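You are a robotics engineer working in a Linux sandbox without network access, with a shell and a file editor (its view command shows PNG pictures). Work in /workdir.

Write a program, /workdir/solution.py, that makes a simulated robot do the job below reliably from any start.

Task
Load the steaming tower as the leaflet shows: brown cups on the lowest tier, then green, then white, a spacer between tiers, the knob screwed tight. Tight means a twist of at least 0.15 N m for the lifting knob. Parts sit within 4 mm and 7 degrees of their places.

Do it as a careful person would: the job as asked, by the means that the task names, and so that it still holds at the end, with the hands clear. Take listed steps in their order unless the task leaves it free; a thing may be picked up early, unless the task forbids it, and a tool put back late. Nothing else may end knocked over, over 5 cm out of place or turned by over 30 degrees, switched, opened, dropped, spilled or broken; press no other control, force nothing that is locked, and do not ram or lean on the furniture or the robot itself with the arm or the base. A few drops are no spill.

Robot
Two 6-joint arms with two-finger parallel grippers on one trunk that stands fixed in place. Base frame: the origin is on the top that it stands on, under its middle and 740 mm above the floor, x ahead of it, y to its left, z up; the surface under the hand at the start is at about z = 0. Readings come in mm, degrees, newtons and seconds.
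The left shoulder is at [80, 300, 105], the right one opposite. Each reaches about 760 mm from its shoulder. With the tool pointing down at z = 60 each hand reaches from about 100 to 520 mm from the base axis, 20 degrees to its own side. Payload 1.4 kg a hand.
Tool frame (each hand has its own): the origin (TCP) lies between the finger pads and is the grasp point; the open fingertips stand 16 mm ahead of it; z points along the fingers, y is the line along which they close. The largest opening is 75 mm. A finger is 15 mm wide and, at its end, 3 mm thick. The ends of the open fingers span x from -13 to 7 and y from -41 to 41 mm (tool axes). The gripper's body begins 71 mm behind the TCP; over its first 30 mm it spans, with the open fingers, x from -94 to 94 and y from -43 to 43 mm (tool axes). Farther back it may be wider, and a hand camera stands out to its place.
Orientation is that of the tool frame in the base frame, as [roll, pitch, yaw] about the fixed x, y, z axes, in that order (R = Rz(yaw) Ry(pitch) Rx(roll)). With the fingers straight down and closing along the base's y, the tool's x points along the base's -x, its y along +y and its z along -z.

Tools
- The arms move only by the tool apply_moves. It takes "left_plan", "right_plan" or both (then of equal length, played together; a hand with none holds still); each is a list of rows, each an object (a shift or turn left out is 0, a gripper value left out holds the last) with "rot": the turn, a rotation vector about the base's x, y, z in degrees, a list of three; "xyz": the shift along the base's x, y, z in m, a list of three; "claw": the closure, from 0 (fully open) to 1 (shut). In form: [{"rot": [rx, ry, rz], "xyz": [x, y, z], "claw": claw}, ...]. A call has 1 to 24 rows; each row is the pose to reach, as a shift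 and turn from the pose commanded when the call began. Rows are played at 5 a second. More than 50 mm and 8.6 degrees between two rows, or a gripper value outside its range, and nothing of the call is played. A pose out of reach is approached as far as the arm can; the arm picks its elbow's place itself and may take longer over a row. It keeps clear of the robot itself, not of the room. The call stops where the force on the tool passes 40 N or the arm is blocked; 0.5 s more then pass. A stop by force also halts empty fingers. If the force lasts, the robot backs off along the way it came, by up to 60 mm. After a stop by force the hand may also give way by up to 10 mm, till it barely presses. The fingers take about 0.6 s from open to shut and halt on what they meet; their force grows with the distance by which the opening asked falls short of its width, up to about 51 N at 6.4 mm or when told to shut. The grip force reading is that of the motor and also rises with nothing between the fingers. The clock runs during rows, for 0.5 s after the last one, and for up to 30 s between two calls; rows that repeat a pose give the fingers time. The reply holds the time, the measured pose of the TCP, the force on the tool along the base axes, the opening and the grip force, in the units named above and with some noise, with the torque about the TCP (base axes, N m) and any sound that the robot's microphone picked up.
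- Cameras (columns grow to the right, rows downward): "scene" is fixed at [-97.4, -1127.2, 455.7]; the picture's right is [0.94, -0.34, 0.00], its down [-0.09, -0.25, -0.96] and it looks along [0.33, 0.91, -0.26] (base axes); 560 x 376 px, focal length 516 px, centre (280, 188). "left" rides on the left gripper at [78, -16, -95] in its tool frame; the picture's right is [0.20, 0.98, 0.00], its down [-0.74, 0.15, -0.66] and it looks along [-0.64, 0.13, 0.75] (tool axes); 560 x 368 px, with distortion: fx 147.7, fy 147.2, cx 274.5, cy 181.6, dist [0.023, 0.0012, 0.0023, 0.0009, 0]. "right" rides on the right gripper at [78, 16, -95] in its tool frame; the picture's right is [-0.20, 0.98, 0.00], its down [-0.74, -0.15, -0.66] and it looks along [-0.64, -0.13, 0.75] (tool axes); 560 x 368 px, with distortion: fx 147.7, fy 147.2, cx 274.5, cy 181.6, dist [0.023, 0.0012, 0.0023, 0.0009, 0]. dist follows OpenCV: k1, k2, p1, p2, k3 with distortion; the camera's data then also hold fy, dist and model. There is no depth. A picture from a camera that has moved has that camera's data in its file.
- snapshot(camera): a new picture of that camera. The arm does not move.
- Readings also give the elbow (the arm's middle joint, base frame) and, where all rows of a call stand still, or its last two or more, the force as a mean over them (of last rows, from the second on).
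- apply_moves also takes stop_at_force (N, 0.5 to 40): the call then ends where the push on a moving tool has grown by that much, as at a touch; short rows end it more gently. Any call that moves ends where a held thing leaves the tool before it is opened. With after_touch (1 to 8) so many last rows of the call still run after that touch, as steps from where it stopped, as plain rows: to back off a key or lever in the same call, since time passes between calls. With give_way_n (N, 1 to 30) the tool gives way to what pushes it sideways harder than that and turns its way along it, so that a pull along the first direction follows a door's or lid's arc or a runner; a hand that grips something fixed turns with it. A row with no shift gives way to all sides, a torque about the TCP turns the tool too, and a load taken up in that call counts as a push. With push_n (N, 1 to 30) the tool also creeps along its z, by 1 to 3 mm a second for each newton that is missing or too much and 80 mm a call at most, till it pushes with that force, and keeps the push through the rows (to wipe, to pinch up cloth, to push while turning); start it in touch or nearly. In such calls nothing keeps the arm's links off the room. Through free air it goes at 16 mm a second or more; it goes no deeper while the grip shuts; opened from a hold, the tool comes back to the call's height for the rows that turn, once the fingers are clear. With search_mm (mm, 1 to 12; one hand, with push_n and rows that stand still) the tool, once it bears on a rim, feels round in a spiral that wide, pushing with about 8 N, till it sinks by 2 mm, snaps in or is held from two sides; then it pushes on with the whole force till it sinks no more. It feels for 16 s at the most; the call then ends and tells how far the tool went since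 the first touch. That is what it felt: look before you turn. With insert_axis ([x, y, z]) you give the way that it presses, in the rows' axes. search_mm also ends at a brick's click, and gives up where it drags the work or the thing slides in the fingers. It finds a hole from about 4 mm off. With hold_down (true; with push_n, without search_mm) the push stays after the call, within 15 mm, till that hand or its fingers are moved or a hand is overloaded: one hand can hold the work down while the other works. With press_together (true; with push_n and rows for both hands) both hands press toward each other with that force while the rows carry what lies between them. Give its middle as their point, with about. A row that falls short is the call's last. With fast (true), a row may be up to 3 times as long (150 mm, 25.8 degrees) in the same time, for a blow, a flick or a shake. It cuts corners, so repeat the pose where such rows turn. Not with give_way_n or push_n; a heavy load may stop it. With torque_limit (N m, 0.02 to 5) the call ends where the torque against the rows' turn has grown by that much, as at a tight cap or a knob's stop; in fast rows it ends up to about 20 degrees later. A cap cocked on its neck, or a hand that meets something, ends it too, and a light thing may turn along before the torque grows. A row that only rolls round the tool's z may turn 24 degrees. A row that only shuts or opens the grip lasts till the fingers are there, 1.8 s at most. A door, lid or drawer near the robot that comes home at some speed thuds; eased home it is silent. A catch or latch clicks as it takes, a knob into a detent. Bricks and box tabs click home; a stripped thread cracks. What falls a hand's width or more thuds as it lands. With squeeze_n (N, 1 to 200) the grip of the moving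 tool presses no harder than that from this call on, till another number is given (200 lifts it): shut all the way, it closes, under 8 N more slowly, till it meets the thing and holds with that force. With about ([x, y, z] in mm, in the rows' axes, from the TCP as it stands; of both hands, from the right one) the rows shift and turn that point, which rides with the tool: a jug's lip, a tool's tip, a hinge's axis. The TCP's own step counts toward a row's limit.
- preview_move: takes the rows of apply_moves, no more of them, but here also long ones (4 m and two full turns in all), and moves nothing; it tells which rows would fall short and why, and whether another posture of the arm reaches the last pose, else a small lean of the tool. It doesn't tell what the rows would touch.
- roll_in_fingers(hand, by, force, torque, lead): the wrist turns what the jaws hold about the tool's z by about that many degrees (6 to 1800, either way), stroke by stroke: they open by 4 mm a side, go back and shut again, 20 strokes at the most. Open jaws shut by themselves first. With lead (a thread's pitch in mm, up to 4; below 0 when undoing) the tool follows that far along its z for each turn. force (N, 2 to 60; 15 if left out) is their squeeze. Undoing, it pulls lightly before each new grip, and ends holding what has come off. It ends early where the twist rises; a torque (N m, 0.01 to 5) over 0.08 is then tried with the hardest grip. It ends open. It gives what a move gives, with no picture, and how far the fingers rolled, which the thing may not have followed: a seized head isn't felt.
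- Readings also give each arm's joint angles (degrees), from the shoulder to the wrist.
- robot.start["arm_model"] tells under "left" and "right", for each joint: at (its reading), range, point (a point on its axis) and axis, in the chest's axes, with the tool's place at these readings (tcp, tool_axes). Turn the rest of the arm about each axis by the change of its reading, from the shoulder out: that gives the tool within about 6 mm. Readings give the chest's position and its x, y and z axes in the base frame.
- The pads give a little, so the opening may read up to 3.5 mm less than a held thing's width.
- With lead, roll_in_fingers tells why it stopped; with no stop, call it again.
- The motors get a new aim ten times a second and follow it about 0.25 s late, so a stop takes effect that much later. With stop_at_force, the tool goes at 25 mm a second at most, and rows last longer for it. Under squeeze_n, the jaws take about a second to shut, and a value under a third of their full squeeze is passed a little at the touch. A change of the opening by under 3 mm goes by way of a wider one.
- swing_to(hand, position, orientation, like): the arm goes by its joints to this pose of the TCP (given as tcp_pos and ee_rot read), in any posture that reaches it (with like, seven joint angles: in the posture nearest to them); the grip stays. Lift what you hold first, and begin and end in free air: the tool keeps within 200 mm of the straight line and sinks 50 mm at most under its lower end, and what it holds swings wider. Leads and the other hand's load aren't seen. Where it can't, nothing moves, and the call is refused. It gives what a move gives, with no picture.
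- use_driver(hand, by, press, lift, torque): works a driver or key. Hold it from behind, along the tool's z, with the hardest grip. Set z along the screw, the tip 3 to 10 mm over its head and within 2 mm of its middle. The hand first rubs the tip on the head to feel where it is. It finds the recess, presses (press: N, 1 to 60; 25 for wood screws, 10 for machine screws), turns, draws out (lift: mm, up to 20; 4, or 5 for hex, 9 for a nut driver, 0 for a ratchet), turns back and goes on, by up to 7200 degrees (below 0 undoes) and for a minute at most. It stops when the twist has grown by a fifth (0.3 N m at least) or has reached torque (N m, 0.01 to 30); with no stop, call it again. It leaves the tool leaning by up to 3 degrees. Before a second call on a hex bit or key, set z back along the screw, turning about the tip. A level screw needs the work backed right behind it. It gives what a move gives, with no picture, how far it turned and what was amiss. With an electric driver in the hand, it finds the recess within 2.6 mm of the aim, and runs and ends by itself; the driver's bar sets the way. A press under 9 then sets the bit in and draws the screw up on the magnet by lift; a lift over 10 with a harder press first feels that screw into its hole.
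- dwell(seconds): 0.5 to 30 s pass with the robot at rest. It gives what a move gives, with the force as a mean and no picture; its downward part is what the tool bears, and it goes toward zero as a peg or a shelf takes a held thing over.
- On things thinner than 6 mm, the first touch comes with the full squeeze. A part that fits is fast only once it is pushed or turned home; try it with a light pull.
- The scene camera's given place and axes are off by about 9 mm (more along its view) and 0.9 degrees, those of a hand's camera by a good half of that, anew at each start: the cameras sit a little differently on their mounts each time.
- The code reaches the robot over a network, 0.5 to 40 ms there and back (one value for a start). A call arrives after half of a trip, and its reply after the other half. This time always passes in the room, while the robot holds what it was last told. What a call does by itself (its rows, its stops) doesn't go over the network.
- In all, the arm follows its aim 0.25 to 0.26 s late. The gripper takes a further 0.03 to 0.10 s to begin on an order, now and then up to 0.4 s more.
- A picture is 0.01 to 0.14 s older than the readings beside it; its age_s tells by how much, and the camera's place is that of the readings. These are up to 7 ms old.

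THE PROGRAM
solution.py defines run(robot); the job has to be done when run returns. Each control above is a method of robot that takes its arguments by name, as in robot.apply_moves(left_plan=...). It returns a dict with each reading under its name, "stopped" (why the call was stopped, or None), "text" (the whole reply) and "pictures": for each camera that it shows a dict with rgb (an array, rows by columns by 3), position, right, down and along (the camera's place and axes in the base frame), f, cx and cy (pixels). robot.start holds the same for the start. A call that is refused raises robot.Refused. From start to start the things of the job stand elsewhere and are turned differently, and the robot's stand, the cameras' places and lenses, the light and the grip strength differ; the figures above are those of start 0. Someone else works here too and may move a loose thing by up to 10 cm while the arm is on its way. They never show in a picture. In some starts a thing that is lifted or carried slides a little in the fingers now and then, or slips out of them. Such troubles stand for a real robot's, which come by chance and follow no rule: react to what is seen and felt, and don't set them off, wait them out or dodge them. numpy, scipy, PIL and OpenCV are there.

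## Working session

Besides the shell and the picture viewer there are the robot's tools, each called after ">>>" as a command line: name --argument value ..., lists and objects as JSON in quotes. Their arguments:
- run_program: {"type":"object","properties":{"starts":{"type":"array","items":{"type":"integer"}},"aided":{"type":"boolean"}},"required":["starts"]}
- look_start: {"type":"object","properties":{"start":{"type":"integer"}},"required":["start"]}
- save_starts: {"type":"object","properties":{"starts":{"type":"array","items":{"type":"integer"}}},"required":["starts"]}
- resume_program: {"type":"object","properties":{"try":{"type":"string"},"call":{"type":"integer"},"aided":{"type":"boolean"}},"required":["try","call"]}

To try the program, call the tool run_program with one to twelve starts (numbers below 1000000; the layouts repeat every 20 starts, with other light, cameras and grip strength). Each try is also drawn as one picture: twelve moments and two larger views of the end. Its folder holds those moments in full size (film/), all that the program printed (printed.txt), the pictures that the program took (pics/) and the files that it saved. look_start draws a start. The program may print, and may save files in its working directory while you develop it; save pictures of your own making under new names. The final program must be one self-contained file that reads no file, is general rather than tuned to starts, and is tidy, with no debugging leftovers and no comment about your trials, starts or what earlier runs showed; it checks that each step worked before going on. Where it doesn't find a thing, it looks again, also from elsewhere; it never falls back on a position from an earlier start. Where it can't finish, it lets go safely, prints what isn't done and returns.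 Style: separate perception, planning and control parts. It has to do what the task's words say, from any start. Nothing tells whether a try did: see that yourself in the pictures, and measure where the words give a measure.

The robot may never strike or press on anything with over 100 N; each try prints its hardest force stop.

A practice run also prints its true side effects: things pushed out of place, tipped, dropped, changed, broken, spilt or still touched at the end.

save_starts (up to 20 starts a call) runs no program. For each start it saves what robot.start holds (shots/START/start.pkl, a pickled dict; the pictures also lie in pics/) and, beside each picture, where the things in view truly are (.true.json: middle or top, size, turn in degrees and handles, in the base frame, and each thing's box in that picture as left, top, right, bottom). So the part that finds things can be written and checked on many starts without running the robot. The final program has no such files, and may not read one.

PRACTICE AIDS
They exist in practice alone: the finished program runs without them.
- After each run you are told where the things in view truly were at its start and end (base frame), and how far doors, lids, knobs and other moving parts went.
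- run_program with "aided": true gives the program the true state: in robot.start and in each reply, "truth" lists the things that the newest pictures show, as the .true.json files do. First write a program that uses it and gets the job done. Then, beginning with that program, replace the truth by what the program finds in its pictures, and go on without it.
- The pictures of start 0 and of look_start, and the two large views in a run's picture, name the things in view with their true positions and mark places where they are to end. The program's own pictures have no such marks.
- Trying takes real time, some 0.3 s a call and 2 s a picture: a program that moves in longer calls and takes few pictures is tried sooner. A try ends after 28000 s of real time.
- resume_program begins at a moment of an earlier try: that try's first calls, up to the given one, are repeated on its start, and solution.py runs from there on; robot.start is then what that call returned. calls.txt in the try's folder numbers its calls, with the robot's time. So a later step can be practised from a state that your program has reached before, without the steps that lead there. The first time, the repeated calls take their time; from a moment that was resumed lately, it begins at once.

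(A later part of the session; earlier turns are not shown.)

```bash
cd /workdir; cat src/40_plan.py
```

```text
# ======================================================================================
# Planning
# ======================================================================================


@dataclass(frozen=True)
class Grip:
    height: float       # of the pinch, over the part's face
    depth: float        # of the pinch, ahead of the TCP
    width: float
    opening: float
    squeeze: float      # N


GRIPS = {**dict.fromkeys(CUPS, Grip(-2.5, 8.0, 52.0, 70.0, 25.0)),
         "spacer": Grip(-5.0, 9.0, 20.5, 42.0, 30.0),
         "tier": Grip(HUB_TOP - 3.5, 10.0, 24.0, 44.0, 200.0),
         "knob": Grip(-9.0, 8.0, 28.5, 48.0, 30.0)}
PINCH_X = -1.0
TILTS = np.arange(-25, 41, 5) * DEG
YAWS = np.arange(48) * np.pi / 24
HOVER = 40.0
JOINT_MARGIN = 1.5 * DEG
# The mast and each arm's first link, as cylinders (x, y, radius, top).
ROBOT_CYLINDERS = [(0, 0, 50, 900)] + [(*shoulder(hand)[:2], 45, 140) for hand in SIDE]


def raised(pose, by):
    return shift(z=by) @ pose


def pinch(kind, tilt):
    """A part's pose in the tool frame when it is pinched with the hand tilted about the jaws' line."""
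    grip = GRIPS[kind]
    return shift(PINCH_X, 0, grip.depth) @ turn(Y, tilt - np.pi) @ shift(z=-grip.height)


def stance_of(hand, pose):
    """A tool pose as bearing, distance and height from the arm's foot, then roll, tilt and bank."""
    out = pose[:2, 3] - shoulder(hand)[:2]
    bearing = np.arctan2(out[1], out[0])
    angles = Rotation.from_matrix((turn(Z, -bearing) @ pose @ turn(Y, np.pi))[:3, :3]).as_euler("ZYX")
    return np.r_[bearing, norm(out), pose[2, 3], angles * [1, -1, 1]]


def pose_of(hand, stances):
    bearing, distance, height, roll, tilt, bank = np.moveaxis(np.asarray(stances, float), -1, 0)
    poses = turn(Z, bearing + roll) @ turn(Y, -tilt) @ turn(X, bank) @ turn(Y, np.pi)
    poses[..., :3, 3] = np.stack([distance * np.cos(bearing), distance * np.sin(bearing), height], axis=-1)
    return shift(*shoulder(hand)[:2]) @ poses


def reach(model, poses, most_lean=0.0):
    """Joint angles for a list of poses, each leaning outward as little as it must; NaN if none do."""
    leans = np.arange(0, most_lean + 1e-6, 0.5 * DEG)[:, None]
    out = poses[:, :2, 3] - shoulder(model.hand)[:2]
    bearing = turn(Z, np.arctan2(out[:, 1], out[:, 0]))
    options = bearing @ turn(Y, -leans) @ inverse(bearing) @ poses
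    options[..., :3, 3] = poses[:, :3, 3]
    joints = model.joints(options)
    fits = within_limits(joints, JOINT_MARGIN)
    return np.where(fits.any(0)[:, None], joints[fits.argmax(0), range(len(poses))], np.nan)


def nodded(joints, by):
    """Joint angles with the tool raised by the shoulder alone."""
    return joints - np.eye(6)[1] * by / (norm(chain(joints)[:2, 3]) - SHOULDER_OFFSET)


def surface(pieces, pitch=9.0):
    """Points spread over the faces of convex pieces."""
    points = []
    for corners in pieces:
        for a, b, c in corners[ConvexHull(corners).simplices]:
            count = int(max(norm(b - a), norm(c - a)) / pitch * 2) + 1
            points += [a + (i * (b - a) + j * (c - a)) / count for i in range(count + 1) for j in range(count + 1 - i)]
    points = np.vstack([*pieces, points])
    return points[np.unique((points / pitch).round(), axis=0, return_index=True)[1]]


@functools.cache
def hand_surface(hand, opening):
    return surface(hand_pieces(hand, opening))


def load_surface(load):
    """Points on the underside and rim of a held part, in the tool frame."""
    radius, foot = RADIUS[load.kind], -FACE[load.kind]
    under = grid(radius, 7).reshape(-1, 3)
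    under = under[norm(under) < (0.6 * radius if load.kind in CUPS else radius)] + [0, 0, foot]
    return carry(load.pose, np.vstack([under, radius * compass(48) + [0, 0, foot / 2]]))


class Space:
    """The obstacles at one moment."""

    def __init__(self, world, without=()):
        self.room, self.post = world.room, carry(world.tower.pose, np.array([0, 0, STUD_TOP]))
        self.cylinders = np.array(ROBOT_CYLINDERS + [
            (*part.pose[:2, 3], radius, part.pose[2, 3] + top)
            for part in world.parts() if part not in without for radius, top in part.cylinders()], np.float32)

    def distance(self, points, ease=0.0):
        """From points to the nearest obstacle; the table and the discs count as lower by ease."""
        x, y, z = np.moveaxis(points, -1, 0).astype(np.float32)
        nearest = np.minimum(self.room.clearance(points), z + ease)
        for cx, cy, radius, top in self.cylinders:
            if max(x.min() - cx, cx - x.max(), y.min() - cy, cy - y.max()) < radius + 30 and z.min() < top + 30:
                above = z - top + (ease if radius == RADIUS["tier"] else 0)
                nearest = np.minimum(nearest, np.maximum(np.sqrt((x - cx) ** 2 + (y - cy) ** 2) - radius, above))
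        return nearest

    def spare(self, model, joints, opening, load=None):
        """For each posture, the room left round hand and load beyond the least that they need."""
        local = hand_surface(model.hand, 4 * round(opening / 4))
        need, ease = 2 + 0.035 * norm(local), np.maximum(16 - 0.4 * norm(local - [0, 0, 16]), 0)
        if load:
            local = np.vstack([local, load_surface(load)])
            need, ease = (np.pad(a, (0, len(local) - len(a)), constant_values=v) for a, v in ((need, 2), (ease, 0)))
        spare, valid = np.full(len(joints), -np.inf), np.isfinite(joints).all(1)
        if valid.any():
            tools = model.tool(joints[valid])
            points = local @ tools[:, :3, :3].transpose(0, 2, 1) + tools[:, None, :3, 3]
            spare[valid] = np.minimum((self.distance(points, ease) - need).min(1),
                                      self.distance(forearm(model.hand, joints[valid])).min(1) - 45)
        return spare

    def crowding(self, model, joints, load=None):
        """How deep hand and load are in the zone where the post may be if the tower has been moved."""
        local = np.vstack(hand_pieces(model.hand, 60) + ([load_surface(load)] if load else []))
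        tools = model.tool(joints)
        points = local @ tools[:, :3, :3].transpose(0, 2, 1) + tools[:, None, :3, 3] - self.post
        return np.maximum(np.minimum(110 - norm(points[..., :2]), 18 - points[..., 2]).max(1), 0)


def forearm(hand, joints):
    """Points along the forearm and wrist."""
    q = joints.T
    elbow = (shift(*shoulder(hand)) @ turn(Z, q[0]) @ shift(SHOULDER_OFFSET) @ turn(Y, q[1])
             @ shift(*UPPER_ARM) @ turn(Y, q[2]))
    frames = [elbow @ shift(FOREARM[0], 0, z) for z in np.linspace(40, FOREARM[2], 6)]
    frames += [frames[-1] @ turn(Y, q[3]) @ shift(x, 0, WRIST[2]) for x in (0, -45)]
    return np.stack([frame[:, :3, 3] for frame in frames], axis=1)


def trace(model, stances, most_lean):
    """Joint angles in small steps along a line of stances."""
    line = [stances[:1]]
    for a, b in zip(stances, stances[1:]):
        length = max(abs(b - a) * [max(a[1], b[1]), 1, 1, 100, 100, 100])
        line.append(np.linspace(a, b, int(length / 10) + 2)[1:])
    return reach(model, pose_of(model.hand, np.vstack(line)), most_lean)


def most_lean(load):
    return (12 if load and load.kind in CUPS else 25 if load else 40) * DEG


def plan_route(space, model, start, goal, opening, load=None, wary=True):
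    """A clear way between two tool poses, as joint angles; a wary one keeps wide of the post."""
    first, last = stance_of(model.hand, start), stance_of(model.hand, goal)

    def routes():
        yield [first, last]
        for inward, height in itertools.product((600, 400, 320, 240, 170), (0, 100, 135, 170, 200)):
            height = max(height, first[2], last[2])
            ends = [np.r_[end[:2], max(end[2], min(height, 720 - 1.2 * end[1])), end[3:]] for end in (first, last)]
            inner = [np.r_[end[0], np.clip(end[1], 170, inward), height, end[3:]] for end in (first, last)]
            yield [first, ends[0], *inner, ends[1], last]
            yield [first, *inner, last]

    best, least = None, np.inf
    for route in routes():
        joints = trace(model, np.array(route), most_lean(load))
        if np.isnan(joints[1:]).any():
            continue
        joints = joints[1:]
        cost = len(joints) + wary * space.crowding(model, joints, load).sum() / 10
        if cost < least:
            spare = space.spare(model, joints, opening, load)
            steps = np.arange(len(joints))
            wanted = np.minimum(np.minimum(spare[0] + 2 * steps, spare[-1] + 2 * steps[::-1]), 18)
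            cost += 3 * np.maximum(wanted - spare, 0).sum()
            if cost < least and (spare > np.minimum(wanted - 3, 5)).all():
                best, least = joints, cost
    return best


def plan_viewpoint(space, model, view, tower, tried, opening, load):
    """A pose near the first one tried from where the camera sees the tower past hand and load."""
    poses = np.array([shift(*way) @ tried[0] for far in (35, 70, 130, 170, 210) for way in far * compass(16)])
    poses[:, 2, 3] = max(tried[0][2, 3], 178)
    joints = reach(model, poses, most_lean(load))
    view, best, least = copy.copy(view), tried[0], np.inf
    for k in np.flatnonzero(space.spare(model, joints, opening, load) > 12):
        view.camera = model.camera(joints[k])
        vents = view.sample(tower.pose @ shift(z=tower.deck()), VENTS[None])[1].sum()
        apart = [norm((poses[k] - pose)[:2, 3]) for pose in tried]
        cost = apart[0] + norm(view.eye(tower.pose)[:2]) - 25 * min(vents, 16)
        if min(apart) > 30 * len(tried) and cost < least:
            best, least = poses[k], cost
    return best


def approach_costs(space, model, tools, rise, opening):
    """How awkward it is to come straight down to each tool pose from so far above; inf if impossible."""
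    shape, tools = tools.shape[:-2], tools.reshape(-1, 4, 4)
    joints = np.array([reach(model, raised(tools, by), lean) for by, lean in rise])
    joints[:, np.isnan(joints).any(axis=(0, 2))] = np.nan
    spare = np.full(len(tools), np.inf)
    for level in joints:
        alive = spare > 0
        spare[alive] = np.minimum(spare[alive], space.spare(model, level[alive], opening))
    margin = np.minimum(joints[0] - JOINT_LOW, JOINT_HIGH - joints[0]).min(1)
    cost = (np.maximum(12 - spare, 0) ** 2 / 12 + np.maximum(6 - margin / DEG, 0) + abs(joints[0, :, 5])
            + np.maximum(68 - joints[..., 2].min(0) / DEG, 0) ** 2 / 150)
    return np.where(spare > 0, cost, np.inf).reshape(shape)


TABLE_RISE = ((0, 0), (HOVER, 8 * DEG))


def release_height(kind, seat, hold):
    """How far over its seat a part must be let go, because the post would meet the gripper's body."""
    if kind in CUPS or kind == "knob":
        return 0.0
    headroom = (hold[2, 3] + 61) / abs(hold[2, 2]) - 3 * abs(hold[0, 2]) - 7
    return max(STUD_TOP - headroom - seat[2, 3], 0.0)


def contact_height(kind, seat):
    """How far over its seat a part first needs to be exactly in line."""
    return 0.0 if kind in CUPS else (STUD_TOP if kind == "knob" else POST_TOP) + FACE[kind] - seat[2, 3]


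def entry_height(kind, seat):
    """How far over its seat a part hangs clear of the tower."""
    return 32.0 if kind in CUPS else STUD_TOP + FACE[kind] + 6 - seat[2, 3]


def tower_rise(kind, seat, hold, reserve=0.0):
    """The heights over a seat that a part passes, and how much it may lean there."""
    return ((release_height(kind, seat, hold) - reserve / 2, 0), (contact_height(kind, seat) + reserve, 0),
            (entry_height(kind, seat) + reserve, (8 if kind in CUPS else 4) * DEG))


def tools_at(pose, holds):
    """The tool poses, for each yaw, that have a part at a pose."""
    return pose @ turn(Z, YAWS) @ inverse(holds)[..., None, :, :]


@dataclass
class Transfer:
    cost: float = np.inf
    hand: str = None
    part: Part = None
    hold: np.ndarray = None     # the part's pose in the tool frame
    seat: np.ndarray = None     # on the tower, in its frame
    spot: np.ndarray = None     # on the table, where it cannot go there in one move


class Planner:
    """Chooses the part, hand, grasp and seat for the next part of a kind."""

    def __init__(self, world, models, kind):
        self.world, self.models, self.kind = world, models, kind
        self.holds = pinch(kind, TILTS)
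        eyes = (turn(Z, YAWS) @ inverse(self.holds)[:, None])[..., :2, :]
        self.grasp_costs = {}
        for hand in models:
            # A tier is best held so that the camera looks at the tower through one of its holes.
            x, y = np.moveaxis(eyes @ MOUNT[hand][:, 3], -1, 0)
            blindness = (kind == "tier") * 1.5 * (1 - np.cos(4 * np.arctan2(y, x)))
            self.grasp_costs[hand] = (TILTS[:, None] / (10 * DEG) - 0.6) ** 2 + blindness

    def table_costs(self, hand, pose, without):
        return approach_costs(Space(self.world, without), self.models[hand], tools_at(pose, self.holds),
                              TABLE_RISE, GRIPS[self.kind].opening)

    def seat_costs(self, hand, seat, without):
        space, pose = Space(self.world, without), self.world.tower.pose @ seat
        return np.array([approach_costs(space, self.models[hand], tools_at(pose, hold),
                                        tower_rise(self.kind, seat, hold, 4), GRIPS[self.kind].width + 12)
                         for hold in self.holds])

    def best_ending(self, costs):
        """The least cost of putting down each grasp; a tier fits in four turns, the others in any."""
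        ways = 4 if self.kind == "tier" else len(YAWS)
        return np.tile(costs.reshape(len(TILTS), ways, -1).min(1), ways)

    def transfer(self, hand, part, costs, **target):
        costs = costs + self.grasp_costs[hand]
        tilt, yaw = np.unravel_index(costs.argmin(), costs.shape)
        return Transfer(costs[tilt, yaw], hand, part, self.holds[tilt] @ turn(Z, -YAWS[yaw]), **target)

    def choose(self):
        """The next transfer, leaving seats for the other parts that they too can reach."""
        parts, seats = self.world.loose(self.kind), self.world.tower.seats(self.kind)
        picks = {(hand, part): self.table_costs(hand, part.pose, [part]) for hand in self.models for part in parts}
        ends = {(hand, k): self.best_ending(self.seat_costs(hand, seat, []))
                for hand in self.models for k, seat in enumerate(seats)}
        direct = {(part, k): min((self.transfer(hand, part, picks[hand, part] + ends[hand, k], seat=seat)
                                  for hand in self.models), key=lambda move: move.cost)
                  for part in parts for k, seat in enumerate(seats)}
        order = min(itertools.permutations(range(len(seats)), len(parts)), default=[0] * len(parts),
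                    key=lambda order: sum(min(direct[pair].cost, 40) for pair in zip(parts, order)))
        best = min((direct[pair] for pair in zip(parts, order)), key=lambda move: move.cost, default=Transfer())
        for part, k in zip(parts, order):
            if best.cost > 22:
                best = min(best, self.relay(part, k, picks, ends), key=lambda move: move.cost)
        return best

    def spots(self, part, hand):
        """Free places on the table, those first that suit both hands."""
        space = Space(self.world, [part])
        points = grid(400, 20).reshape(-1, 3) + [300, 0, 1]
        room = np.minimum(space.room.clearance(points),
                          (norm(points[:, None, :2] - space.cylinders[:, :2]) - space.cylinders[:, 2]).min(1))
        room -= RADIUS[self.kind]
        out = {name: norm((points - shoulder(name))[:, :2]) for name in self.models}
        cost = sum(abs(far - 300) * (1 + (name == hand)) for name, far in out.items()) - 4 * np.minimum(room, 50)
        chosen = []
        for k in np.argsort(cost):
            if len(chosen) < 8 and room[k] > 12 and all(norm(points[k] - other) > 70 for other in chosen):
                chosen.append(points[k])
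        return [upright(point, FACE[self.kind]) for point in chosen]

    def relay(self, part, seat, picks, ends):
        """A transfer to a place on the table from where a second one reaches the seat."""
        best = Transfer()
        for spot in self.spots(part, min(self.models, key=lambda hand: picks[hand, part].min())):
            there = {hand: self.table_costs(hand, spot, [part]) for hand in self.models}
            for step in range(0, len(YAWS) // 4, 2) if self.kind == "tier" else [0]:
                turned = {hand: np.roll(costs, -step, axis=1) for hand, costs in there.items()}
                onward = min(self.transfer(hand, part, turned[hand] + ends[hand, seat]).cost for hand in self.models)
                for hand in self.models:
                    costs = picks[hand, part] + self.best_ending(turned[hand]) + onward + 12
                    move = self.transfer(hand, part, costs, spot=spot @ turn(Z, YAWS[step]))
                    best = min(best, move, key=lambda move: move.cost)
        return best


def plan_setting(space, model, load, poses, rise):
    """Of the poses where a held part may go, and its turns there, the easiest; None if none is in reach."""
    yaws = YAWS[::len(YAWS) // 4] if load.kind == "tier" else YAWS
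    goals = np.array(poses)[:, None] @ turn(Z, yaws)
    costs = approach_costs(space, model, goals @ inverse(load.pose), rise, GRIPS[load.kind].width + 12)
    costs += 8 * (np.arange(len(poses)) > 0)[:, None]
    k, yaw = np.unravel_index(costs.argmin(), costs.shape)
    return (k, yaws[yaw]) if np.isfinite(costs[k, yaw]) else None
```

```bash
cd /workdir; cat src/20_view.py
```

```text
# ======================================================================================
# Perception: pictures
# ======================================================================================

# Colours as (log red/green, log blue/green), in a picture balanced on the table top.
TABLE, WHITE = (-0.2, -0.07), (0.0, 0.0)
YELLOW, ORANGE, LIME = (0.12, -0.76), (0.56, -0.57), (-0.18, -0.32)


def tint(rgb):
    logs = np.log(np.maximum(rgb[..., :3], 0) + 0.03)
    return logs[..., ::2] - logs[..., 1:2]


def likeness(tints, colour, spread):
    away = (tints - np.float32(colour)) / np.float32(spread)
    return np.exp(-0.5 * (away[..., 0] ** 2 + away[..., 1] ** 2))


def greyness(tints):
    """0 on the table, 1 on anything grey or warmer."""
    return np.clip(1 + (0.65 * tints[..., 0] + 0.35 * tints[..., 1]) / 0.155, 0, 1)


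def bare(rgb):
    """Where the colours are those of the bare table."""
    return (likeness(tint(rgb), TABLE, (0.07, 0.05)) > 0.4) & (rgb[..., 1] > 0.5)


def brightness(rgb):
    return rgb[..., :3] @ np.float32([0.45, 0.35, 0.2])


def table_colour(rgb):
    """The mean colour of the table top: the commonest greenish one in the picture."""
    small = cv2.resize(rgb, None, fx=0.25, fy=0.25, interpolation=cv2.INTER_AREA)
    small = small.reshape(-1, 3).astype(np.float32)
    tints = tint(small / 140)
    weight = likeness(tints, TABLE, 0.06) * (small[:, 1] > 60)
    for spread in (0.04, 0.02, 0.02, 0.02):
        weight = likeness(tints, np.average(tints, 0, weight + 1e-9), spread) * (small[:, 1] > 60)
    return np.average(small, 0, weight + 1e-9)


def grid(half, step):
    """Points of a level square; columns run along x, rows along y."""
    line = np.arange(-round(half / step), round(half / step) + 1, dtype=np.float32) * step
    x, y = np.meshgrid(line, line)
    return np.dstack([x, y, np.zeros_like(x)])


def ring_mean(image, step, inner, outer):
    radius = norm(grid(outer, step))
    kernel = ((radius >= inner) & (radius <= outer)).astype(np.float32)
    return cv2.filter2D(image.astype(np.float32), -1, kernel / kernel.sum(),
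                        borderType=cv2.BORDER_CONSTANT)


def peaks(score, least, apart):
    """Row and column of the local maxima, best first."""
    tops = np.argwhere((score > least) & (score >= cv2.dilate(score, np.ones((apart, apart)))))
    return sorted(map(tuple, tops), key=lambda at: -score[at])


class Lens:
    def __init__(self, picture):
        self.focal = np.array([picture["f"], picture.get("fy", picture["f"])])
        self.centre = np.array([picture["cx"], picture["cy"]]) - 0.5
        self.distortion = picture.get("dist", np.zeros(5))

    def pixels(self, points):
        """Column and row of points in the camera's frame; those behind it land far outside."""
        depth = np.maximum(points[..., 2], 1e-3)
        x, y = np.clip(points[..., 0] / depth, -9, 9), np.clip(points[..., 1] / depth, -9, 9)
        k1, k2, p1, p2, k3 = self.distortion
        r = x * x + y * y
        gain = 1 + r * (k1 + r * (k2 + r * k3))
        bent = np.stack([x * gain + 2 * p1 * x * y + p2 * (r + 2 * x * x),
                         y * gain + p1 * (r + 2 * y * y) + 2 * p2 * x * y], axis=-1)
        return bent * self.focal + self.centre


class View:
    """A hand camera's picture, balanced on the table, with the pose that it was taken from."""

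    def __init__(self, rgb, lens, table, camera):
        balance = np.exp([TABLE[0], 0, TABLE[1]]) / table
        self.image = np.dstack([rgb * balance.astype(np.float32), np.ones(rgb.shape[:2])]).astype(np.float32)
        self.lens, self.camera = lens, camera

    def copy(self):
        return copy.deepcopy(self)

    def pixels(self, frame, points):
        return self.lens.pixels(carry(inverse(self.camera) @ frame, points))

    def eye(self, frame):
        return (inverse(frame) @ self.camera)[:3, 3]

    def sample(self, frame, points, method=cv2.INTER_LINEAR):
        """Colours at a 2-D array of points of a frame, and which of them can be seen."""
        values = cv2.remap(self.image, self.pixels(frame, points).astype(np.float32), None, method)
        return values[..., :3], values[..., 3] > 0.99

    def paint(self, mask, frame, pieces, value=1):
        """Marks in a mask where convex pieces, given by their corners, appear."""
        for corners in pieces:
            local = carry(inverse(self.camera) @ frame, corners)
            local = local[local[:, 2] > 0.2 * norm(local)]
            if len(local) > 2:
                cv2.fillConvexPoly(mask, cv2.convexHull(self.lens.pixels(local).round().astype(np.int32)), value)

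    def hide(self, frame, pieces, margin=1, windows=()):
        mask = np.zeros(self.image.shape[:2], np.uint8)
        self.paint(mask, frame, pieces)
        self.paint(mask, frame, windows, 0)
        self.image[cv2.dilate(mask, np.ones((2 * margin + 1,) * 2)) > 0, 3] = 0

    def pixel_size(self, frame, points, ways):
        """How far an edge across each way must move to move by one pixel."""
        here = self.pixels(frame, points)
        out = self.pixels(frame, points + ways) - here
        along = self.pixels(frame, points + np.cross([0, 0, 1], ways)) - here
        return norm(along) / (abs(out[:, 0] * along[:, 1] - out[:, 1] * along[:, 0]) + 1e-9) + 1e-3


@dataclass
class Sighting:
    kind: str
    pose: np.ndarray
    information: np.ndarray     # inverse covariance of a twist of that pose
    share: float                # how much of the part's outline or pattern was found


def adjust(view, frame, points, ways, offsets, slack, blur=0.0, roughness=0.05):
    """Moves a frame so that points of its plane appear shifted by offsets along their ways.

    slack bounds the six parts of the twist, blur a common bias of the offsets in pixels.
    Gives the new frame, its information matrix and which points agree with it."""
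    ray = points - view.eye(frame)
    pull = ways - np.outer((ray * ways).sum(1) / ray[:, 2], [0, 0, 1])
    size = view.pixel_size(frame, points, ways)
    noise = 0.25 * size + roughness
    system = np.c_[pull, np.cross(points, pull), size] / noise[:, None]
    wanted = offsets / noise
    prior = np.diag(1 / (np.r_[slack, blur] + 1e-6) ** 2)
    weight = np.ones(len(points))
    for scale in (12, 8, 5, 3, 2, 2, 2):
        normal = system.T @ (system * weight[:, None])
        step = np.linalg.solve(normal + prior, system.T @ (weight * wanted))
        miss = system @ step - wanted
        weight = 1 / (1 + (miss / scale) ** 2) ** 2
    information = normal[:6, :6] - np.outer(normal[:6, 6], normal[6, :6]) / (normal + prior)[6, 6]
    return frame @ twist(step[:6]), information, abs(miss) < 2.5


def radial_edges(view, frame, points, ways, reach, mix, order=1):
    """Offsets along ways to a colour mix's steepest fall (order 1) or sharpest ridge (order 2),
    where there is one, and where one could be seen."""
    steps = np.linspace(-reach - 1.5, reach + 1.5, 41)
    rgb, seen = view.sample(frame, points[:, None] + steps[:, None] * ways[:, None], cv2.INTER_CUBIC)
    pitch, levels = steps[1] - steps[0], rgb @ np.float32(mix)
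    levels -= levels.mean(1, keepdims=True)
    mark = -ndimage.gaussian_filter1d(levels, 0.4 * order / pitch, order=order, mode="nearest")
    rows, best = np.arange(len(points)), mark[:, 1:-1].argmax(1) + 1
    before, top, after = (mark[rows, best + k] for k in (-1, 0, 1))
    offsets = steps[best] + pitch * np.clip(0.5 * (before - after) / (before - 2 * top + after - 1e-9), -1, 1)
    clear = ndimage.minimum_filter1d(seen, int(2 / pitch) | 1)[rows, best]
    strong = top * (view.pixel_size(frame, points, ways) / pitch) ** order > 0.03 / order ** 2
    return offsets, clear & strong & (abs(offsets) < reach), clear & seen[:, len(steps) // 2]


def outline(eye, circles, ways, choose):
    """Outline of coaxial circles (radius, height) as seen on the plane through the origin."""
    radius, height = np.array(circles, float).T
    scale = eye[2] / (eye[2] - height)
    rims = (np.outer(1 - scale, eye * [1, 1, 0])[:, None] + (scale * radius)[:, None, None] * ways)
    return rims[choose((rims * ways).sum(2), axis=0), np.arange(len(ways))]


# For each round part: the circles that make its clearest outline, whether that is their
# overlap or their hull, the colour mix that marks it, and whether as an edge or a ridge.
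OUTLINES = {
    "brown cup": (((24.1, -0.3), (23.0, -2.1)), np.argmin, (0, 0.5, 0.5), 1),
    "green cup": (((24.0, -0.4), (22.85, -2.3)), np.argmin, (1, 0.5, -0.8), 1),
    "white cup": (((25.9, -0.5),), np.argmax, (1, 0, 0), 1),
    "spacer": (((9.2, -0.5),), np.argmax, (1, 0, 0), 2),
    "knob": (((10.2, 0), (14.7, -4), (14, -14), (10.2, -28)), np.argmax, (0, -1, 0), 1),
}
RIM_WAYS = compass(48)
LOOSE, LEVEL = (40, 40, 40, 0.1, 0.1, 0.2), (40, 40, 0, 0, 0, 0.2)


def rim_offsets(view, kind, frame, reach):
    """Points of a round part's outline, their outward ways and how far out they are seen;
    then how many points could have been seen."""
    circles, choose, mix, order = OUTLINES[kind]
    points = outline(view.eye(frame), circles, RIM_WAYS, choose)
    offsets, found, clear = radial_edges(view, frame, points, RIM_WAYS, reach, mix, order)
    return points[found], RIM_WAYS[found], offsets[found], clear.sum()


def fit_round(view, kind, frame, slack=LOOSE, reaches=(5, 3, 2)):
    """Fits a round part's outline, beginning at a rough pose."""
    for reach in reaches:
        points, ways, offsets, _ = rim_offsets(view, kind, frame, reach)
        if len(points) < 16:
            return None
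        frame, information, agree = adjust(view, frame, points, ways, offsets, (*slack[:5], 0), blur=0.4,
                                           roughness=0.3 if kind == "knob" else 0.05)
    information[5] = information[:, 5] = 0
    return Sighting(kind, frame, information / 3, agree.sum() / len(RIM_WAYS))


def find_cups(view, frame, half):
    """Cups whose rims lie near the plane of a frame, within a square around its origin."""
    step, points = 3.0, grid(half, 3.0)
    rgb, seen = view.sample(frame, points)
    tints, lit = tint(rgb), seen & (rgb.max(2) > 0.5)
    white = likeness(tints, WHITE, 0.09) * lit
    patterns = ((likeness(tints, YELLOW, (0.14, 0.25)) * lit, white),
                (white, likeness(tints, LIME, (0.08, 0.13)) * lit),
                (likeness(tints, ORANGE, 0.18) * lit, white))
    cups = []
    for kind, (topping, filling) in zip(CUPS, patterns):
        score = ring_mean(topping, step, 0, 11) * ring_mean(filling, step, 16, 22)
        for at in peaks(score, 0.22, 13)[:8]:
            cup = fit_round(view, kind, frame @ shift(*points[at]))
            if cup and cup.share > 0.65:
                cups.append(cup)
    return cups


def find_spacers(view, frame, half):
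    """Spacers: a grey ring round a dark bore, with the table or its mirror image all round."""
    step, points = 1.5, grid(half, 1.5)
    rgb, seen = view.sample(frame, points)
    tints, light = tint(rgb), np.log(rgb[..., 0] + 0.1)
    grey, warm = greyness(tints), tints[..., 0] > 0.07
    ring = ring_mean(light, step, 7.5, 10.5)
    score = (np.clip(ring - ring_mean(light, step, 0, 6), 0, 0.6)
             * np.clip(ring_mean(grey - 2 * warm, step, 7, 10.5) - 1.5 * ring_mean(grey * seen, step, 14, 20), 0, 1)
             * (ring > ring_mean(light, step, 14, 20) - 0.25) * (ring_mean(seen, step, 0, 12) > 0.99))
    spacers = [fit_round(view, "spacer", frame @ shift(*points[at]), LEVEL, (3, 2))
               for at in peaks(score, 0.08, 15)[:6]]
    return [spacer for spacer in spacers if spacer and spacer.share > 0.6]


def find_knobs(view, frame, half):
    """Knobs: a round black head with little else that is black near it."""
    step, points = 2.0, grid(half, 2.0)
    rgb, seen = view.sample(frame @ shift(z=-8), points)
    light = brightness(rgb)
    around = ring_mean(light * seen, step, 26, 40) / (ring_mean(seen, step, 26, 40) + 1e-3)
    black = (light < 0.6 * around) & (norm(tint(rgb)) < 0.25)
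    score = ring_mean(black & seen, step, 0, 15) - 2 * ring_mean((light < 0.4) & seen, step, 28, 36)
    knobs = [fit_round(view, "knob", frame @ shift(*points[at]), LEVEL, (6, 4, 3))
             for at in peaks(score, 0.5, 15)[:6]]
    return [knob for knob in knobs if knob and knob.share > 0.7]


def hollowness(light, size):
    """The least and the mean curvature of brightness: both are high on a dark spot of that size."""
    light = light - light.mean(axis=(-2, -1), keepdims=True)
    xx, yy, xy = (size ** 2 * ndimage.gaussian_filter(light, size, order, mode="nearest", axes=(-2, -1))
                  for order in ((0, 2), (2, 0), (1, 1)))
    return (xx + yy) / 2 - np.hypot((xx - yy) / 2, xy), (xx + yy) / 2


def vent_offsets(view, frame, reach):
    """As rim_offsets, for a disc's steam vents; each counts twice, along x and along y."""
    step = 0.5
    window = grid(reach + 5, step)
    side, rim = len(window), 10
    rgb, seen = view.sample(frame, (VENTS[:, None, None] + window).reshape(-1, side, 3))
    light = np.log(brightness(rgb) + 0.06).reshape(-1, side, side)
    hollow, depth = hollowness(light, 1.6 / step)
    clear = ndimage.minimum_filter(seen.reshape(light.shape), (1, 13, 13))
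    points, offsets = [], []
    for k, vent in enumerate(VENTS):
        inner = hollow[k, rim:-rim, rim:-rim]
        row, column = np.add(np.unravel_index(inner.argmax(), inner.shape), rim)
        inside = rim < min(row, column) and max(row, column) < side - rim - 1
        if inside and inner.max() > 0.02 and clear[k, row, column]:
            near = np.s_[row - 3:row + 4, column - 3:column + 4]
            weight = np.maximum(depth[k][near] - 0.6 * depth[k][near].max(), 0)
            points += [vent, vent]
            offsets += list(np.tensordot(weight, window[near][..., :2]) / weight.sum())
    ways = np.tile(np.eye(3)[:2], (len(points) // 2, 1))
    return np.reshape(points, (-1, 3)), ways, np.array(offsets), 2 * clear[:, side // 2, side // 2].sum()


def fit_disc(view, kind, frame, reaches=(6, 4, 2, 1.5), slack=LOOSE):
    """Fits the pattern of steam vents, beginning at a rough pose."""
    for reach in reaches:
        points, ways, offsets, _ = vent_offsets(view, frame, reach)
        if len(points) < 12:
            return None
        frame, information, agree = adjust(view, frame, points, ways, offsets, slack)
    return Sighting(kind, frame, information, agree.reshape(-1, 2).all(1).sum() / len(VENTS))


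def disc_template(step, yaw, scale):
    points = grid(100, step) / scale
    template = np.select([norm(points) < RADIUS["tier"], norm(points) < RADIUS["tier"] + 10], [1, -1])
    for hole in carry(turn(Z, yaw), HOLES):
        template[norm(points - hole) < HOLE_RADIUS] = -1
    return (template / abs(template).sum()).astype(np.float32)


def find_discs(view, frame, half, scales=(0.92, 1.0, 1.08)):
    """Empty discs near the plane of a frame, within a square around its origin."""
    step, points = 4.0, grid(half, 4.0)
    rgb, seen = view.sample(frame, points)
    metal = (np.clip(4 * greyness(tint(rgb)) - 2, -1, 1) * seen).astype(np.float32)
    shapes = list(itertools.product(np.arange(9) * QUARTER / 9, scales))
    scores = np.array([cv2.filter2D(metal, -1, disc_template(step, *shape), borderType=cv2.BORDER_CONSTANT)
                       for shape in shapes])
    discs, eye = [], view.eye(frame)
    for at in peaks(scores.max(0), 0.42, 31)[:4]:
        yaw, scale = shapes[scores[:, at[0], at[1]].argmax()]
        disc = fit_disc(view, "tier", frame @ shift(*(eye + (points[at] - eye) / scale)) @ turn(Z, yaw))
        if disc and disc.share >= 0.45:
            discs.append(disc)
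    return discs
```

```bash
cd /workdir; cat src/30_calib.py
```

```text
# ======================================================================================
# Perception: calibration and the map of the table
# ======================================================================================


@dataclass(eq=False)
class Shot:
    """A picture with the arm's readings; its sightings are kept in the camera's frame."""
    hand: str
    rgb: np.ndarray
    joints: np.ndarray
    lag: np.ndarray
    opening: float
    sightings: list = field(default_factory=list)


def adjoint(pose):
    """Takes a twist from the frame that a pose describes to the frame that it is given in."""
    turned = pose[:3, :3]
    return np.block([[turned, np.cross(pose[:3, 3], turned.T).T], [np.zeros((3, 3)), turned]])


def group(kinds, places, quality, radius):
    """For each sighting, the best sighting of its kind nearby."""
    leaders, leader_of = [], np.zeros(len(kinds), int)
    for k in np.argsort(quality)[::-1]:
        near = [j for j in leaders if kinds[j] == kinds[k] and norm(places[j] - places[k]) < radius]
        leader_of[k] = min(near, key=lambda j: norm(places[j] - places[k]), default=k)
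        leaders += [] if near else [k]
    return leader_of


SHOT_SPREAD = np.array([0.5, 0.5, 0.5, 0.15 * DEG, 0.15 * DEG, 0.15 * DEG])


def bundle(models, shots, radius, settled):
    """Fits both arm models so that all sightings agree on level parts that stand on the table.

    Sightings within the radius count as one part. Until the models have settled, each arm
    keeps its own parts, and a disc may be a tier or the base."""
    seen = [(n, sighting) for n, shot in enumerate(shots) for sighting in shot.sightings]
    joints, lags = (np.array([getattr(shot, name) for shot in shots]) for name in ("joints", "lag"))
    arm_of = [list(models).index(shot.hand) for shot in shots]

    def cameras(nudge=0.0):
        return np.array([m.camera(joints, lags, nudge) for m in models.values()])[arm_of, range(len(shots))]

    poses = cameras()[[n for n, _ in seen]] @ np.array([s.pose for _, s in seen])
    is_disc = np.array([s.kind in DISCS for _, s in seen])
    kinds = [(s.kind, settled or arm_of[n]) for n, s in seen]
    nearness = [-norm(s.pose[:3, 3]) for _, s in seen]
    leaders, part_of = np.unique(group(kinds, poses[:, :2, 3], nearness, radius), return_inverse=True)
    parts = np.array([[*poses[k, :3, 3], yaw_of(poses[k])] for k in leaders])
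    between = (FACE["tier"] + FACE["base"]) / 2
    disc_height = np.where(parts[:, 2] > between, FACE["base"], FACE["tier"]) if settled else between
    heights = np.where(is_disc[leaders], disc_height, FACE[CUPS[0]])
    firmness = np.where(is_disc[leaders] & (not settled), 8.0, np.where(is_disc[leaders], 0.2, 0.6)) ** -2.0

    count = len(ArmModel.SPREAD)
    first_shot = count * len(models)
    first_part = first_shot + 6 * len(shots)
    wobble = np.zeros((len(shots), 6))
    for tolerance in (400, 100, 30, 15):
        normal = np.diag(np.r_[np.zeros(first_shot), np.tile(SHOT_SPREAD ** -2.0, len(shots)),
                               np.outer(firmness, [0, 0, 1, 0]).ravel() + 1e-6])
        slope = np.r_[np.zeros(first_shot), (wobble / SHOT_SPREAD ** 2).ravel(),
                      np.outer(firmness * (parts[:, 2] - heights), [0, 0, 1, 0]).ravel()]
        for k, model in enumerate(models.values()):
            own = np.s_[k * count:(k + 1) * count]
            normal[own, own] = model.certainty
            slope[own] = model.certainty @ (model.errors - model.expected)
        camera = cameras()
        effect = np.stack([gap(camera, cameras(1e-5 * unit)) / 1e-5 for unit in np.eye(count)], axis=-1)
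        for (n, sighting), p in zip(seen, part_of):
            pose = camera[n] @ twist(wobble[n]) @ sighting.pose
            spin = wrap(parts[p, 3] - yaw_of(pose), QUARTER) * (sighting.kind in DISCS)
            miss = gap(upright(parts[p], parts[p, 2], yaw_of(pose) + spin), pose)
            by_camera = adjoint(inverse(sighting.pose))
            by_part = np.zeros((6, 4))
            by_part[:3, :3], by_part[5, 3] = -pose[:3, :3].T, -(sighting.kind in DISCS)
            jacobian = np.c_[by_camera @ effect[n], by_camera, by_part]
            weight = sighting.information / (1 + miss @ sighting.information @ miss / tolerance)
            columns = np.r_[count * arm_of[n] + np.arange(count), first_shot + 6 * n + np.arange(6),
                            first_part + 4 * p + np.arange(4)]
            normal[np.ix_(columns, columns)] += jacobian.T @ weight @ jacobian
            slope[columns] += jacobian.T @ weight @ miss
        step = -np.linalg.solve(normal, slope)
        for model, change in zip(models.values(), step[:first_shot].reshape(-1, count)):
            model.errors += change
        wobble += step[first_shot:first_part].reshape(-1, 6)
        parts += step[first_part:].reshape(-1, 4)


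# Straight stretches of the fingers' outline as the left camera sees it, for shut jaws.
FINGER_EDGES = np.array([
    [[7.8, -22.7, -52.3], [8.0, -9.9, -22.9]], [[8.0, -9.9, -22.9], [2.2, -1.1, 14.4]],
    [[-3.7, 0.0, 12.2], [-16.4, 0.0, -1.2]], [[-16.4, 0.0, -1.2], [-46.1, -2.1, -33.4]],
    [[8.1, 11.4, -29.9], [6.7, 22.5, -52.4]], [[2.6, 1.3, 14.3], [8.1, 11.4, -29.9]],
    [[-18.4, 0.0, 0.3], [-5.1, 0.1, 15.4]], [[-44.8, 1.8, -29.0], [-18.4, 0.0, 0.3]]])


def fit_mount(model, lens, shots):
    """Finds how the camera sits on the hand from the open fingers' outline in its pictures."""
    grey = np.mean([shot.rgb.mean(2) for shot in shots], axis=0)
    ends = FINGER_EDGES + np.outer(np.repeat([-1, 1], 4), [0, shots[0].opening / 2, 0])[:, None]
    share = np.linspace(0.1, 0.9, 9)[:, None, None]
    points = (ends[:, 0] * (1 - share) + ends[:, 1] * share) * [1, -SIDE[model.hand], 1]
    spread, errors = model.SPREAD[-6:], model.errors[-6:].copy()

    def pixels(errors):
        return lens.pixels(carry(inverse(MOUNT[model.hand] @ twist(errors)), points))

    for reach in (8, 4, 2):
        guess = pixels(errors)
        along = guess[-1] - guess[0]
        outward = along[:, ::-1] * [-1, 1] * SIDE[model.hand] / norm(along)[:, None]
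        steps = np.arange(-reach, reach, 0.1)
        lines = guess + steps[:, None, None, None] * outward
        levels = ndimage.map_coordinates(grey, [lines[..., 1], lines[..., 0]])
        rise = ndimage.gaussian_filter1d(levels, 6, axis=0, order=1, mode="nearest")
        edge = guess + steps[(rise / (levels + 60)).argmax(0)][..., None] * outward
        fit = least_squares(lambda e: np.r_[((pixels(e) - edge) * outward).sum(2).ravel() / 0.5,
                                            (e - model.errors[-6:]) / spread],
                            errors, loss="cauchy", x_scale=spread)
        errors = fit.x
    model.expected[-6:] = model.errors[-6:] = errors
    model.certainty[-6:, -6:] += inverse(inverse(fit.jac.T @ fit.jac) + np.diag((0.1 * spread) ** 2))


def calibrate(models, shots):
    for radius, settled in ((0, False), (30, False), (40, True), (15, True)):
        bundle(models, shots, radius, settled)


class Room:
    """What stands fixed on and round the table: all space that no look at bare table went through."""

    CELL, CORNER, SHAPE = 8.0, np.array([-120.0, -880.0, 4.0]), (112, 221, 44)

    def __init__(self):
        self.unknown = np.ones(self.SHAPE, bool)
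        self.cells = np.moveaxis(np.indices(self.SHAPE, np.float32), 0, -1) * self.CELL + self.CORNER
        self.distance = None

    def carve(self, view, parts):
        """Clears the space between the camera and the table or a known part."""
        clear = bare(cv2.blur(view.image, (3, 3))).astype(np.uint8)
        for part in parts:
            view.paint(clear, part.pose, part.corners(5))
        clear = cv2.morphologyEx(clear, cv2.MORPH_OPEN, np.ones((5, 5))) * (view.image[..., 3] > 0)
        cells, eye = self.cells[self.unknown], view.camera[:3, 3]
        column, row = view.pixels(np.eye(4), cells).T
        passed = ndimage.map_coordinates(clear, [row, column], order=0) > 0
        self.unknown[self.unknown] = ~(passed & (eye[2] - cells[:, 2] > 0.35 * norm(cells - eye)))

    def finish(self):
        """Things stand on the table, so a column is empty above its lowest clear cell; what
        could not be seen from behind is taken to lean back as a leaflet does."""
        solid = np.logical_and.accumulate(self.unknown, axis=2)
        ceiling = 30 + 2.5 * self.CELL * ndimage.distance_transform_edt(solid[..., 0])
        solid &= self.cells[..., 2] < ceiling[..., None]
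        self.distance = (ndimage.distance_transform_edt(~solid) - 0.5) * self.CELL

    def clearance(self, points):
        index = np.moveaxis((points - self.CORNER) / self.CELL, -1, 0)
        return ndimage.map_coordinates(self.distance, index, order=1, mode="nearest")


@dataclass(eq=False)
class Part:
    kind: str
    pose: np.ndarray
    votes: int = 1
    seen_from: float = np.inf

    def cylinders(self):
        """Its solid shape as (radius, top) over the face."""
        return {"tier": ((82, 0), (HUB_RADIUS, HUB_TOP)),
                "base": ((82, 0), (HUB_RADIUS, COLLAR_TOP), (6.5, POST_TOP), (3, STUD_TOP)),
                }.get(self.kind, ((RADIUS[self.kind], 0),))

    def corners(self, margin=0.0, depth=None):
        """Corners of convex pieces that enclose it, down to its foot or to a depth under its face."""
        bottom = -(depth or FACE[self.kind])
        return [np.vstack([(radius + margin) * compass(16) + [0, 0, z] for z in (bottom, top)])
                for radius, top in self.cylinders()]

    def windows(self):
        """Corners of the openings through which it lets the camera see."""
        return [hole + (HOLE_RADIUS - 1.5) * compass(16) - [0, 0, 1.5] for hole in HOLES if self.kind == "tier"]


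class Tower:
    """The base, and what has been put on it, with poses in the base disc's frame."""

    def __init__(self, pose):
        self.pose = pose
        self.stack = []

    def parts(self):
        return [Part("base", self.pose)] + [Part(part.kind, self.pose @ part.pose) for part in self.stack]

    def deck(self):
        """The height of the uppermost disc's face."""
        return max([part.pose[2, 3] for part in self.stack if part.kind == "tier"], default=0.0)

    def column(self):
        """The height up to which the post is filled."""
        return max([part.pose[2, 3] + part.cylinders()[-1][1] for part in self.stack
                    if part.kind in ("spacer", "tier")], default=COLLAR_TOP)

    def seats(self, kind):
        """Where the next part of a kind may go."""
        if kind not in CUPS:
            return [shift(z=self.column() + FACE[kind])]
        seats = [shift(*hole) @ shift(z=self.deck() + SEATED_RIM) for hole in HOLES]
        return [seat for seat in seats if all(norm(gap(seat, part.pose)[:3]) > 20 for part in self.stack)]

    def on_deck(self):
        return [part for part in self.stack if part.kind != "tier" and part.pose[2, 3] > self.deck()]

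    def deck_view(self, view, pose):
        """The view with all masked that stands on the uppermost disc."""
        view = view.copy()
        for part in self.on_deck():
            view.hide(pose @ part.pose, part.corners(-1, depth=10 if part.kind in CUPS else None), 0)
        return view

    def fit(self, view, pose, reaches):
        """Fits the uppermost vents and cups, beginning at a rough pose. Gives the support and the pose."""
        deck_view, deck = self.deck_view(view, pose), shift(z=self.deck())
        cups = [part for part in self.on_deck() if part.kind in CUPS[:2]]
        for reach in reaches:
            marks = [vent_offsets(deck_view, pose @ deck, reach)]
            for cup in cups:
                points, ways, offsets, visible = rim_offsets(view, cup.kind, pose @ shift(*cup.pose[:3, 3]), reach)
                marks.append(((points + (cup.pose - deck)[:3, 3])[::4], ways[::4], offsets[::4], visible / 4))
            points, ways, offsets, visible = (np.concatenate(list(map(np.atleast_1d, m))) for m in zip(*marks))
            if len(points) < 12:
                return 0, pose
            frame, _, agree = adjust(view, pose @ deck, points, ways, offsets, (40, 40, 0.5, 0, 0, 0.2))
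            pose = frame @ inverse(deck)
        return agree.sum() * (agree.sum() >= max(14, 0.5 * visible.sum())), pose

    def search(self, view):
        """Rough poses of the tower near its last one, by the pattern of the uppermost vents."""
        step, half = 1.0, 215
        rgb, seen = view.sample(self.pose @ shift(z=self.deck()), grid(half, step))
        spots = hollowness(np.log(brightness(rgb) + 0.06), 1.6 / step)[0] * ndimage.minimum_filter(seen, 7)
        spots = ndimage.gaussian_filter(ndimage.maximum_filter(np.clip(spots / 0.04, 0.2, 1), 3), 1)
        edge, best = 75, []
        for yaw in np.arange(-45, 45, 1.5) * DEG:
            corners = (carry(turn(Z, yaw), VENTS)[:, :2] + edge).round().astype(int)
            size = 2 * (half - edge) + 1
            score = sum(spots[y:y + size, x:x + size] for x, y in corners)
            row, column = np.unravel_index(score.argmax(), score.shape)
            best.append((score.max(), (column + edge - half, row + edge - half), yaw))
        return [self.pose @ upright(xy, yaw=yaw) for _, xy, yaw in sorted(best)[:-4:-1]]

    def track(self, view, widely=True):
        """Updates the tower's pose from a view; tells whether it was found."""
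        support, pose = self.fit(view, self.pose, (4, 2, 1.5))
        if not support and widely:
            support, pose = max((self.fit(view, pose, (3, 1.5)) for pose in self.search(view)), key=lambda fit: fit[0])
        if support:
            self.pose = upright(pose[:2, 3], FACE["base"], yaw_of(pose))
        return support


def find_landmarks(view):
    """Cups and discs in the camera's frame, found without trusting the camera's pose."""
    centre = carry(view.camera, np.array([0, 0, 120.0]))
    found = find_cups(view, upright(centre, FACE[CUPS[0]]), 380) + find_discs(view, upright(centre, 11), 420)
    return [Sighting(s.kind, inverse(view.camera) @ s.pose, s.information, s.share) for s in found]


def fit_standing(view, kind, pose):
    """The exact pose of a part that stands upright near a pose, or None."""
    fit = fit_disc(view, kind, pose, slack=LEVEL) if kind in DISCS else fit_round(view, kind, pose, LEVEL, (3, 2))
    return fit.pose if fit and fit.share > 0.35 else None


def fit_held(view, kind, pose):
    """The exact pose of a held part near a pose, or None. Small parts show no tilt."""
    if kind in DISCS:
        fit = fit_disc(view, kind, pose)
    else:
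        fit = fit_round(view, kind, pose, (3, 3, 1, 0.03, 0.03, 0) if kind in CUPS else LEVEL, (3, 2, 1.5))
    return fit.pose if fit and fit.share > 0.35 else None


def find_parts(view, kinds, centre, half):
    """Sightings of parts that stand on the table round a place."""
    found = []
    if set(kinds) & set(CUPS):
        found += find_cups(view, upright(centre, FACE[CUPS[0]]), half)
    if "spacer" in kinds:
        found += find_spacers(view, upright(centre, FACE["spacer"]), half)
    if "knob" in kinds:
        found += find_knobs(view, upright(centre, FACE["knob"]), half)
    if set(kinds) & set(DISCS):
        for disc in find_discs(view, upright(centre, 11), half + 80, scales=(1.0,)):
            disc.kind = min(DISCS, key=lambda kind: abs(FACE[kind] - disc.pose[2, 3]))
            found.append(disc)
    eye, parts = view.camera[:3, 3], []
    for sighting in found:
        ray = sighting.pose[:3, 3] - eye
        stretch = (FACE[sighting.kind] - eye[2]) / ray[2]
        if sighting.kind in kinds and abs(stretch - 1) < 0.07 and -ray[2] > 0.35 * norm(ray):
            yaw = yaw_of(sighting.pose) if sighting.kind in DISCS else 0.0
            parts.append(Part(sighting.kind, upright(eye + stretch * ray, FACE[sighting.kind], yaw),
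                              seen_from=norm(ray) ** 2 / -ray[2]))
    return parts


class World:
    """The loose parts that have been seen on the table, the tower and the room."""

    COUNT = {**dict.fromkeys(CUPS, 4), "spacer": 2, "tier": 2, "knob": 1, "base": 1}

    def __init__(self):
        self.candidates = []
        self.tower = None
        self.room = Room()

    def missing(self, kind):
        """How many of a kind are not yet on the tower."""
        return self.COUNT[kind] - sum(part.kind == kind for part in (self.tower.parts() if self.tower else []))

    def loose(self, kind):
        ranked = sorted((part for part in self.candidates if part.kind == kind), key=lambda part: -part.votes)
        return ranked[:self.missing(kind)]

    def parts(self):
        return [part for kind in self.COUNT for part in self.loose(kind)] + self.tower.parts()

    def forget(self, part):
        self.candidates = [other for other in self.candidates if other is not part]

    def update(self, view):
        """Notes the parts in a view, and forgets those whose place is bare. Gives the parts seen."""
        if self.tower:
            self.tower.track(view, widely=norm(view.eye(self.tower.pose)[:2]) < 250)
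            view = view.copy()
            for part in self.tower.parts():
                view.hide(part.pose, part.corners())
        centre = carry(view.camera, np.array([0, 0, 120.0]))
        seen = []
        for new in find_parts(view, [kind for kind in self.COUNT if self.missing(kind)], centre, 330):
            near = [part for part in self.candidates if part.kind == new.kind
                    and norm(part.pose[:2, 3] - new.pose[:2, 3]) < max(RADIUS[part.kind], 14)]
            part = max(near, key=lambda part: part.votes, default=new)
            self.candidates = [other for other in self.candidates if other not in near] + [part]
            part.votes += bool(near)
            if new.seen_from < 1.3 * part.seen_from or norm(part.pose[:2, 3] - new.pose[:2, 3]) > new.seen_from / 80:
                part.pose, part.seen_from = new.pose, new.seen_from
            seen.append(part)
        for part in self.candidates:
            ring = {"spacer": 9, "knob": 9, "tier": 22, "base": 22}.get(part.kind, 10)
            rgb, visible = view.sample(part.pose, np.array([ring * compass(16), ring / 2 * compass(16)]))
            if part not in seen and (bare(rgb) & visible).mean() > 0.9 and norm(view.eye(part.pose)) < 380:
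                self.forget(part)
        return seen
```

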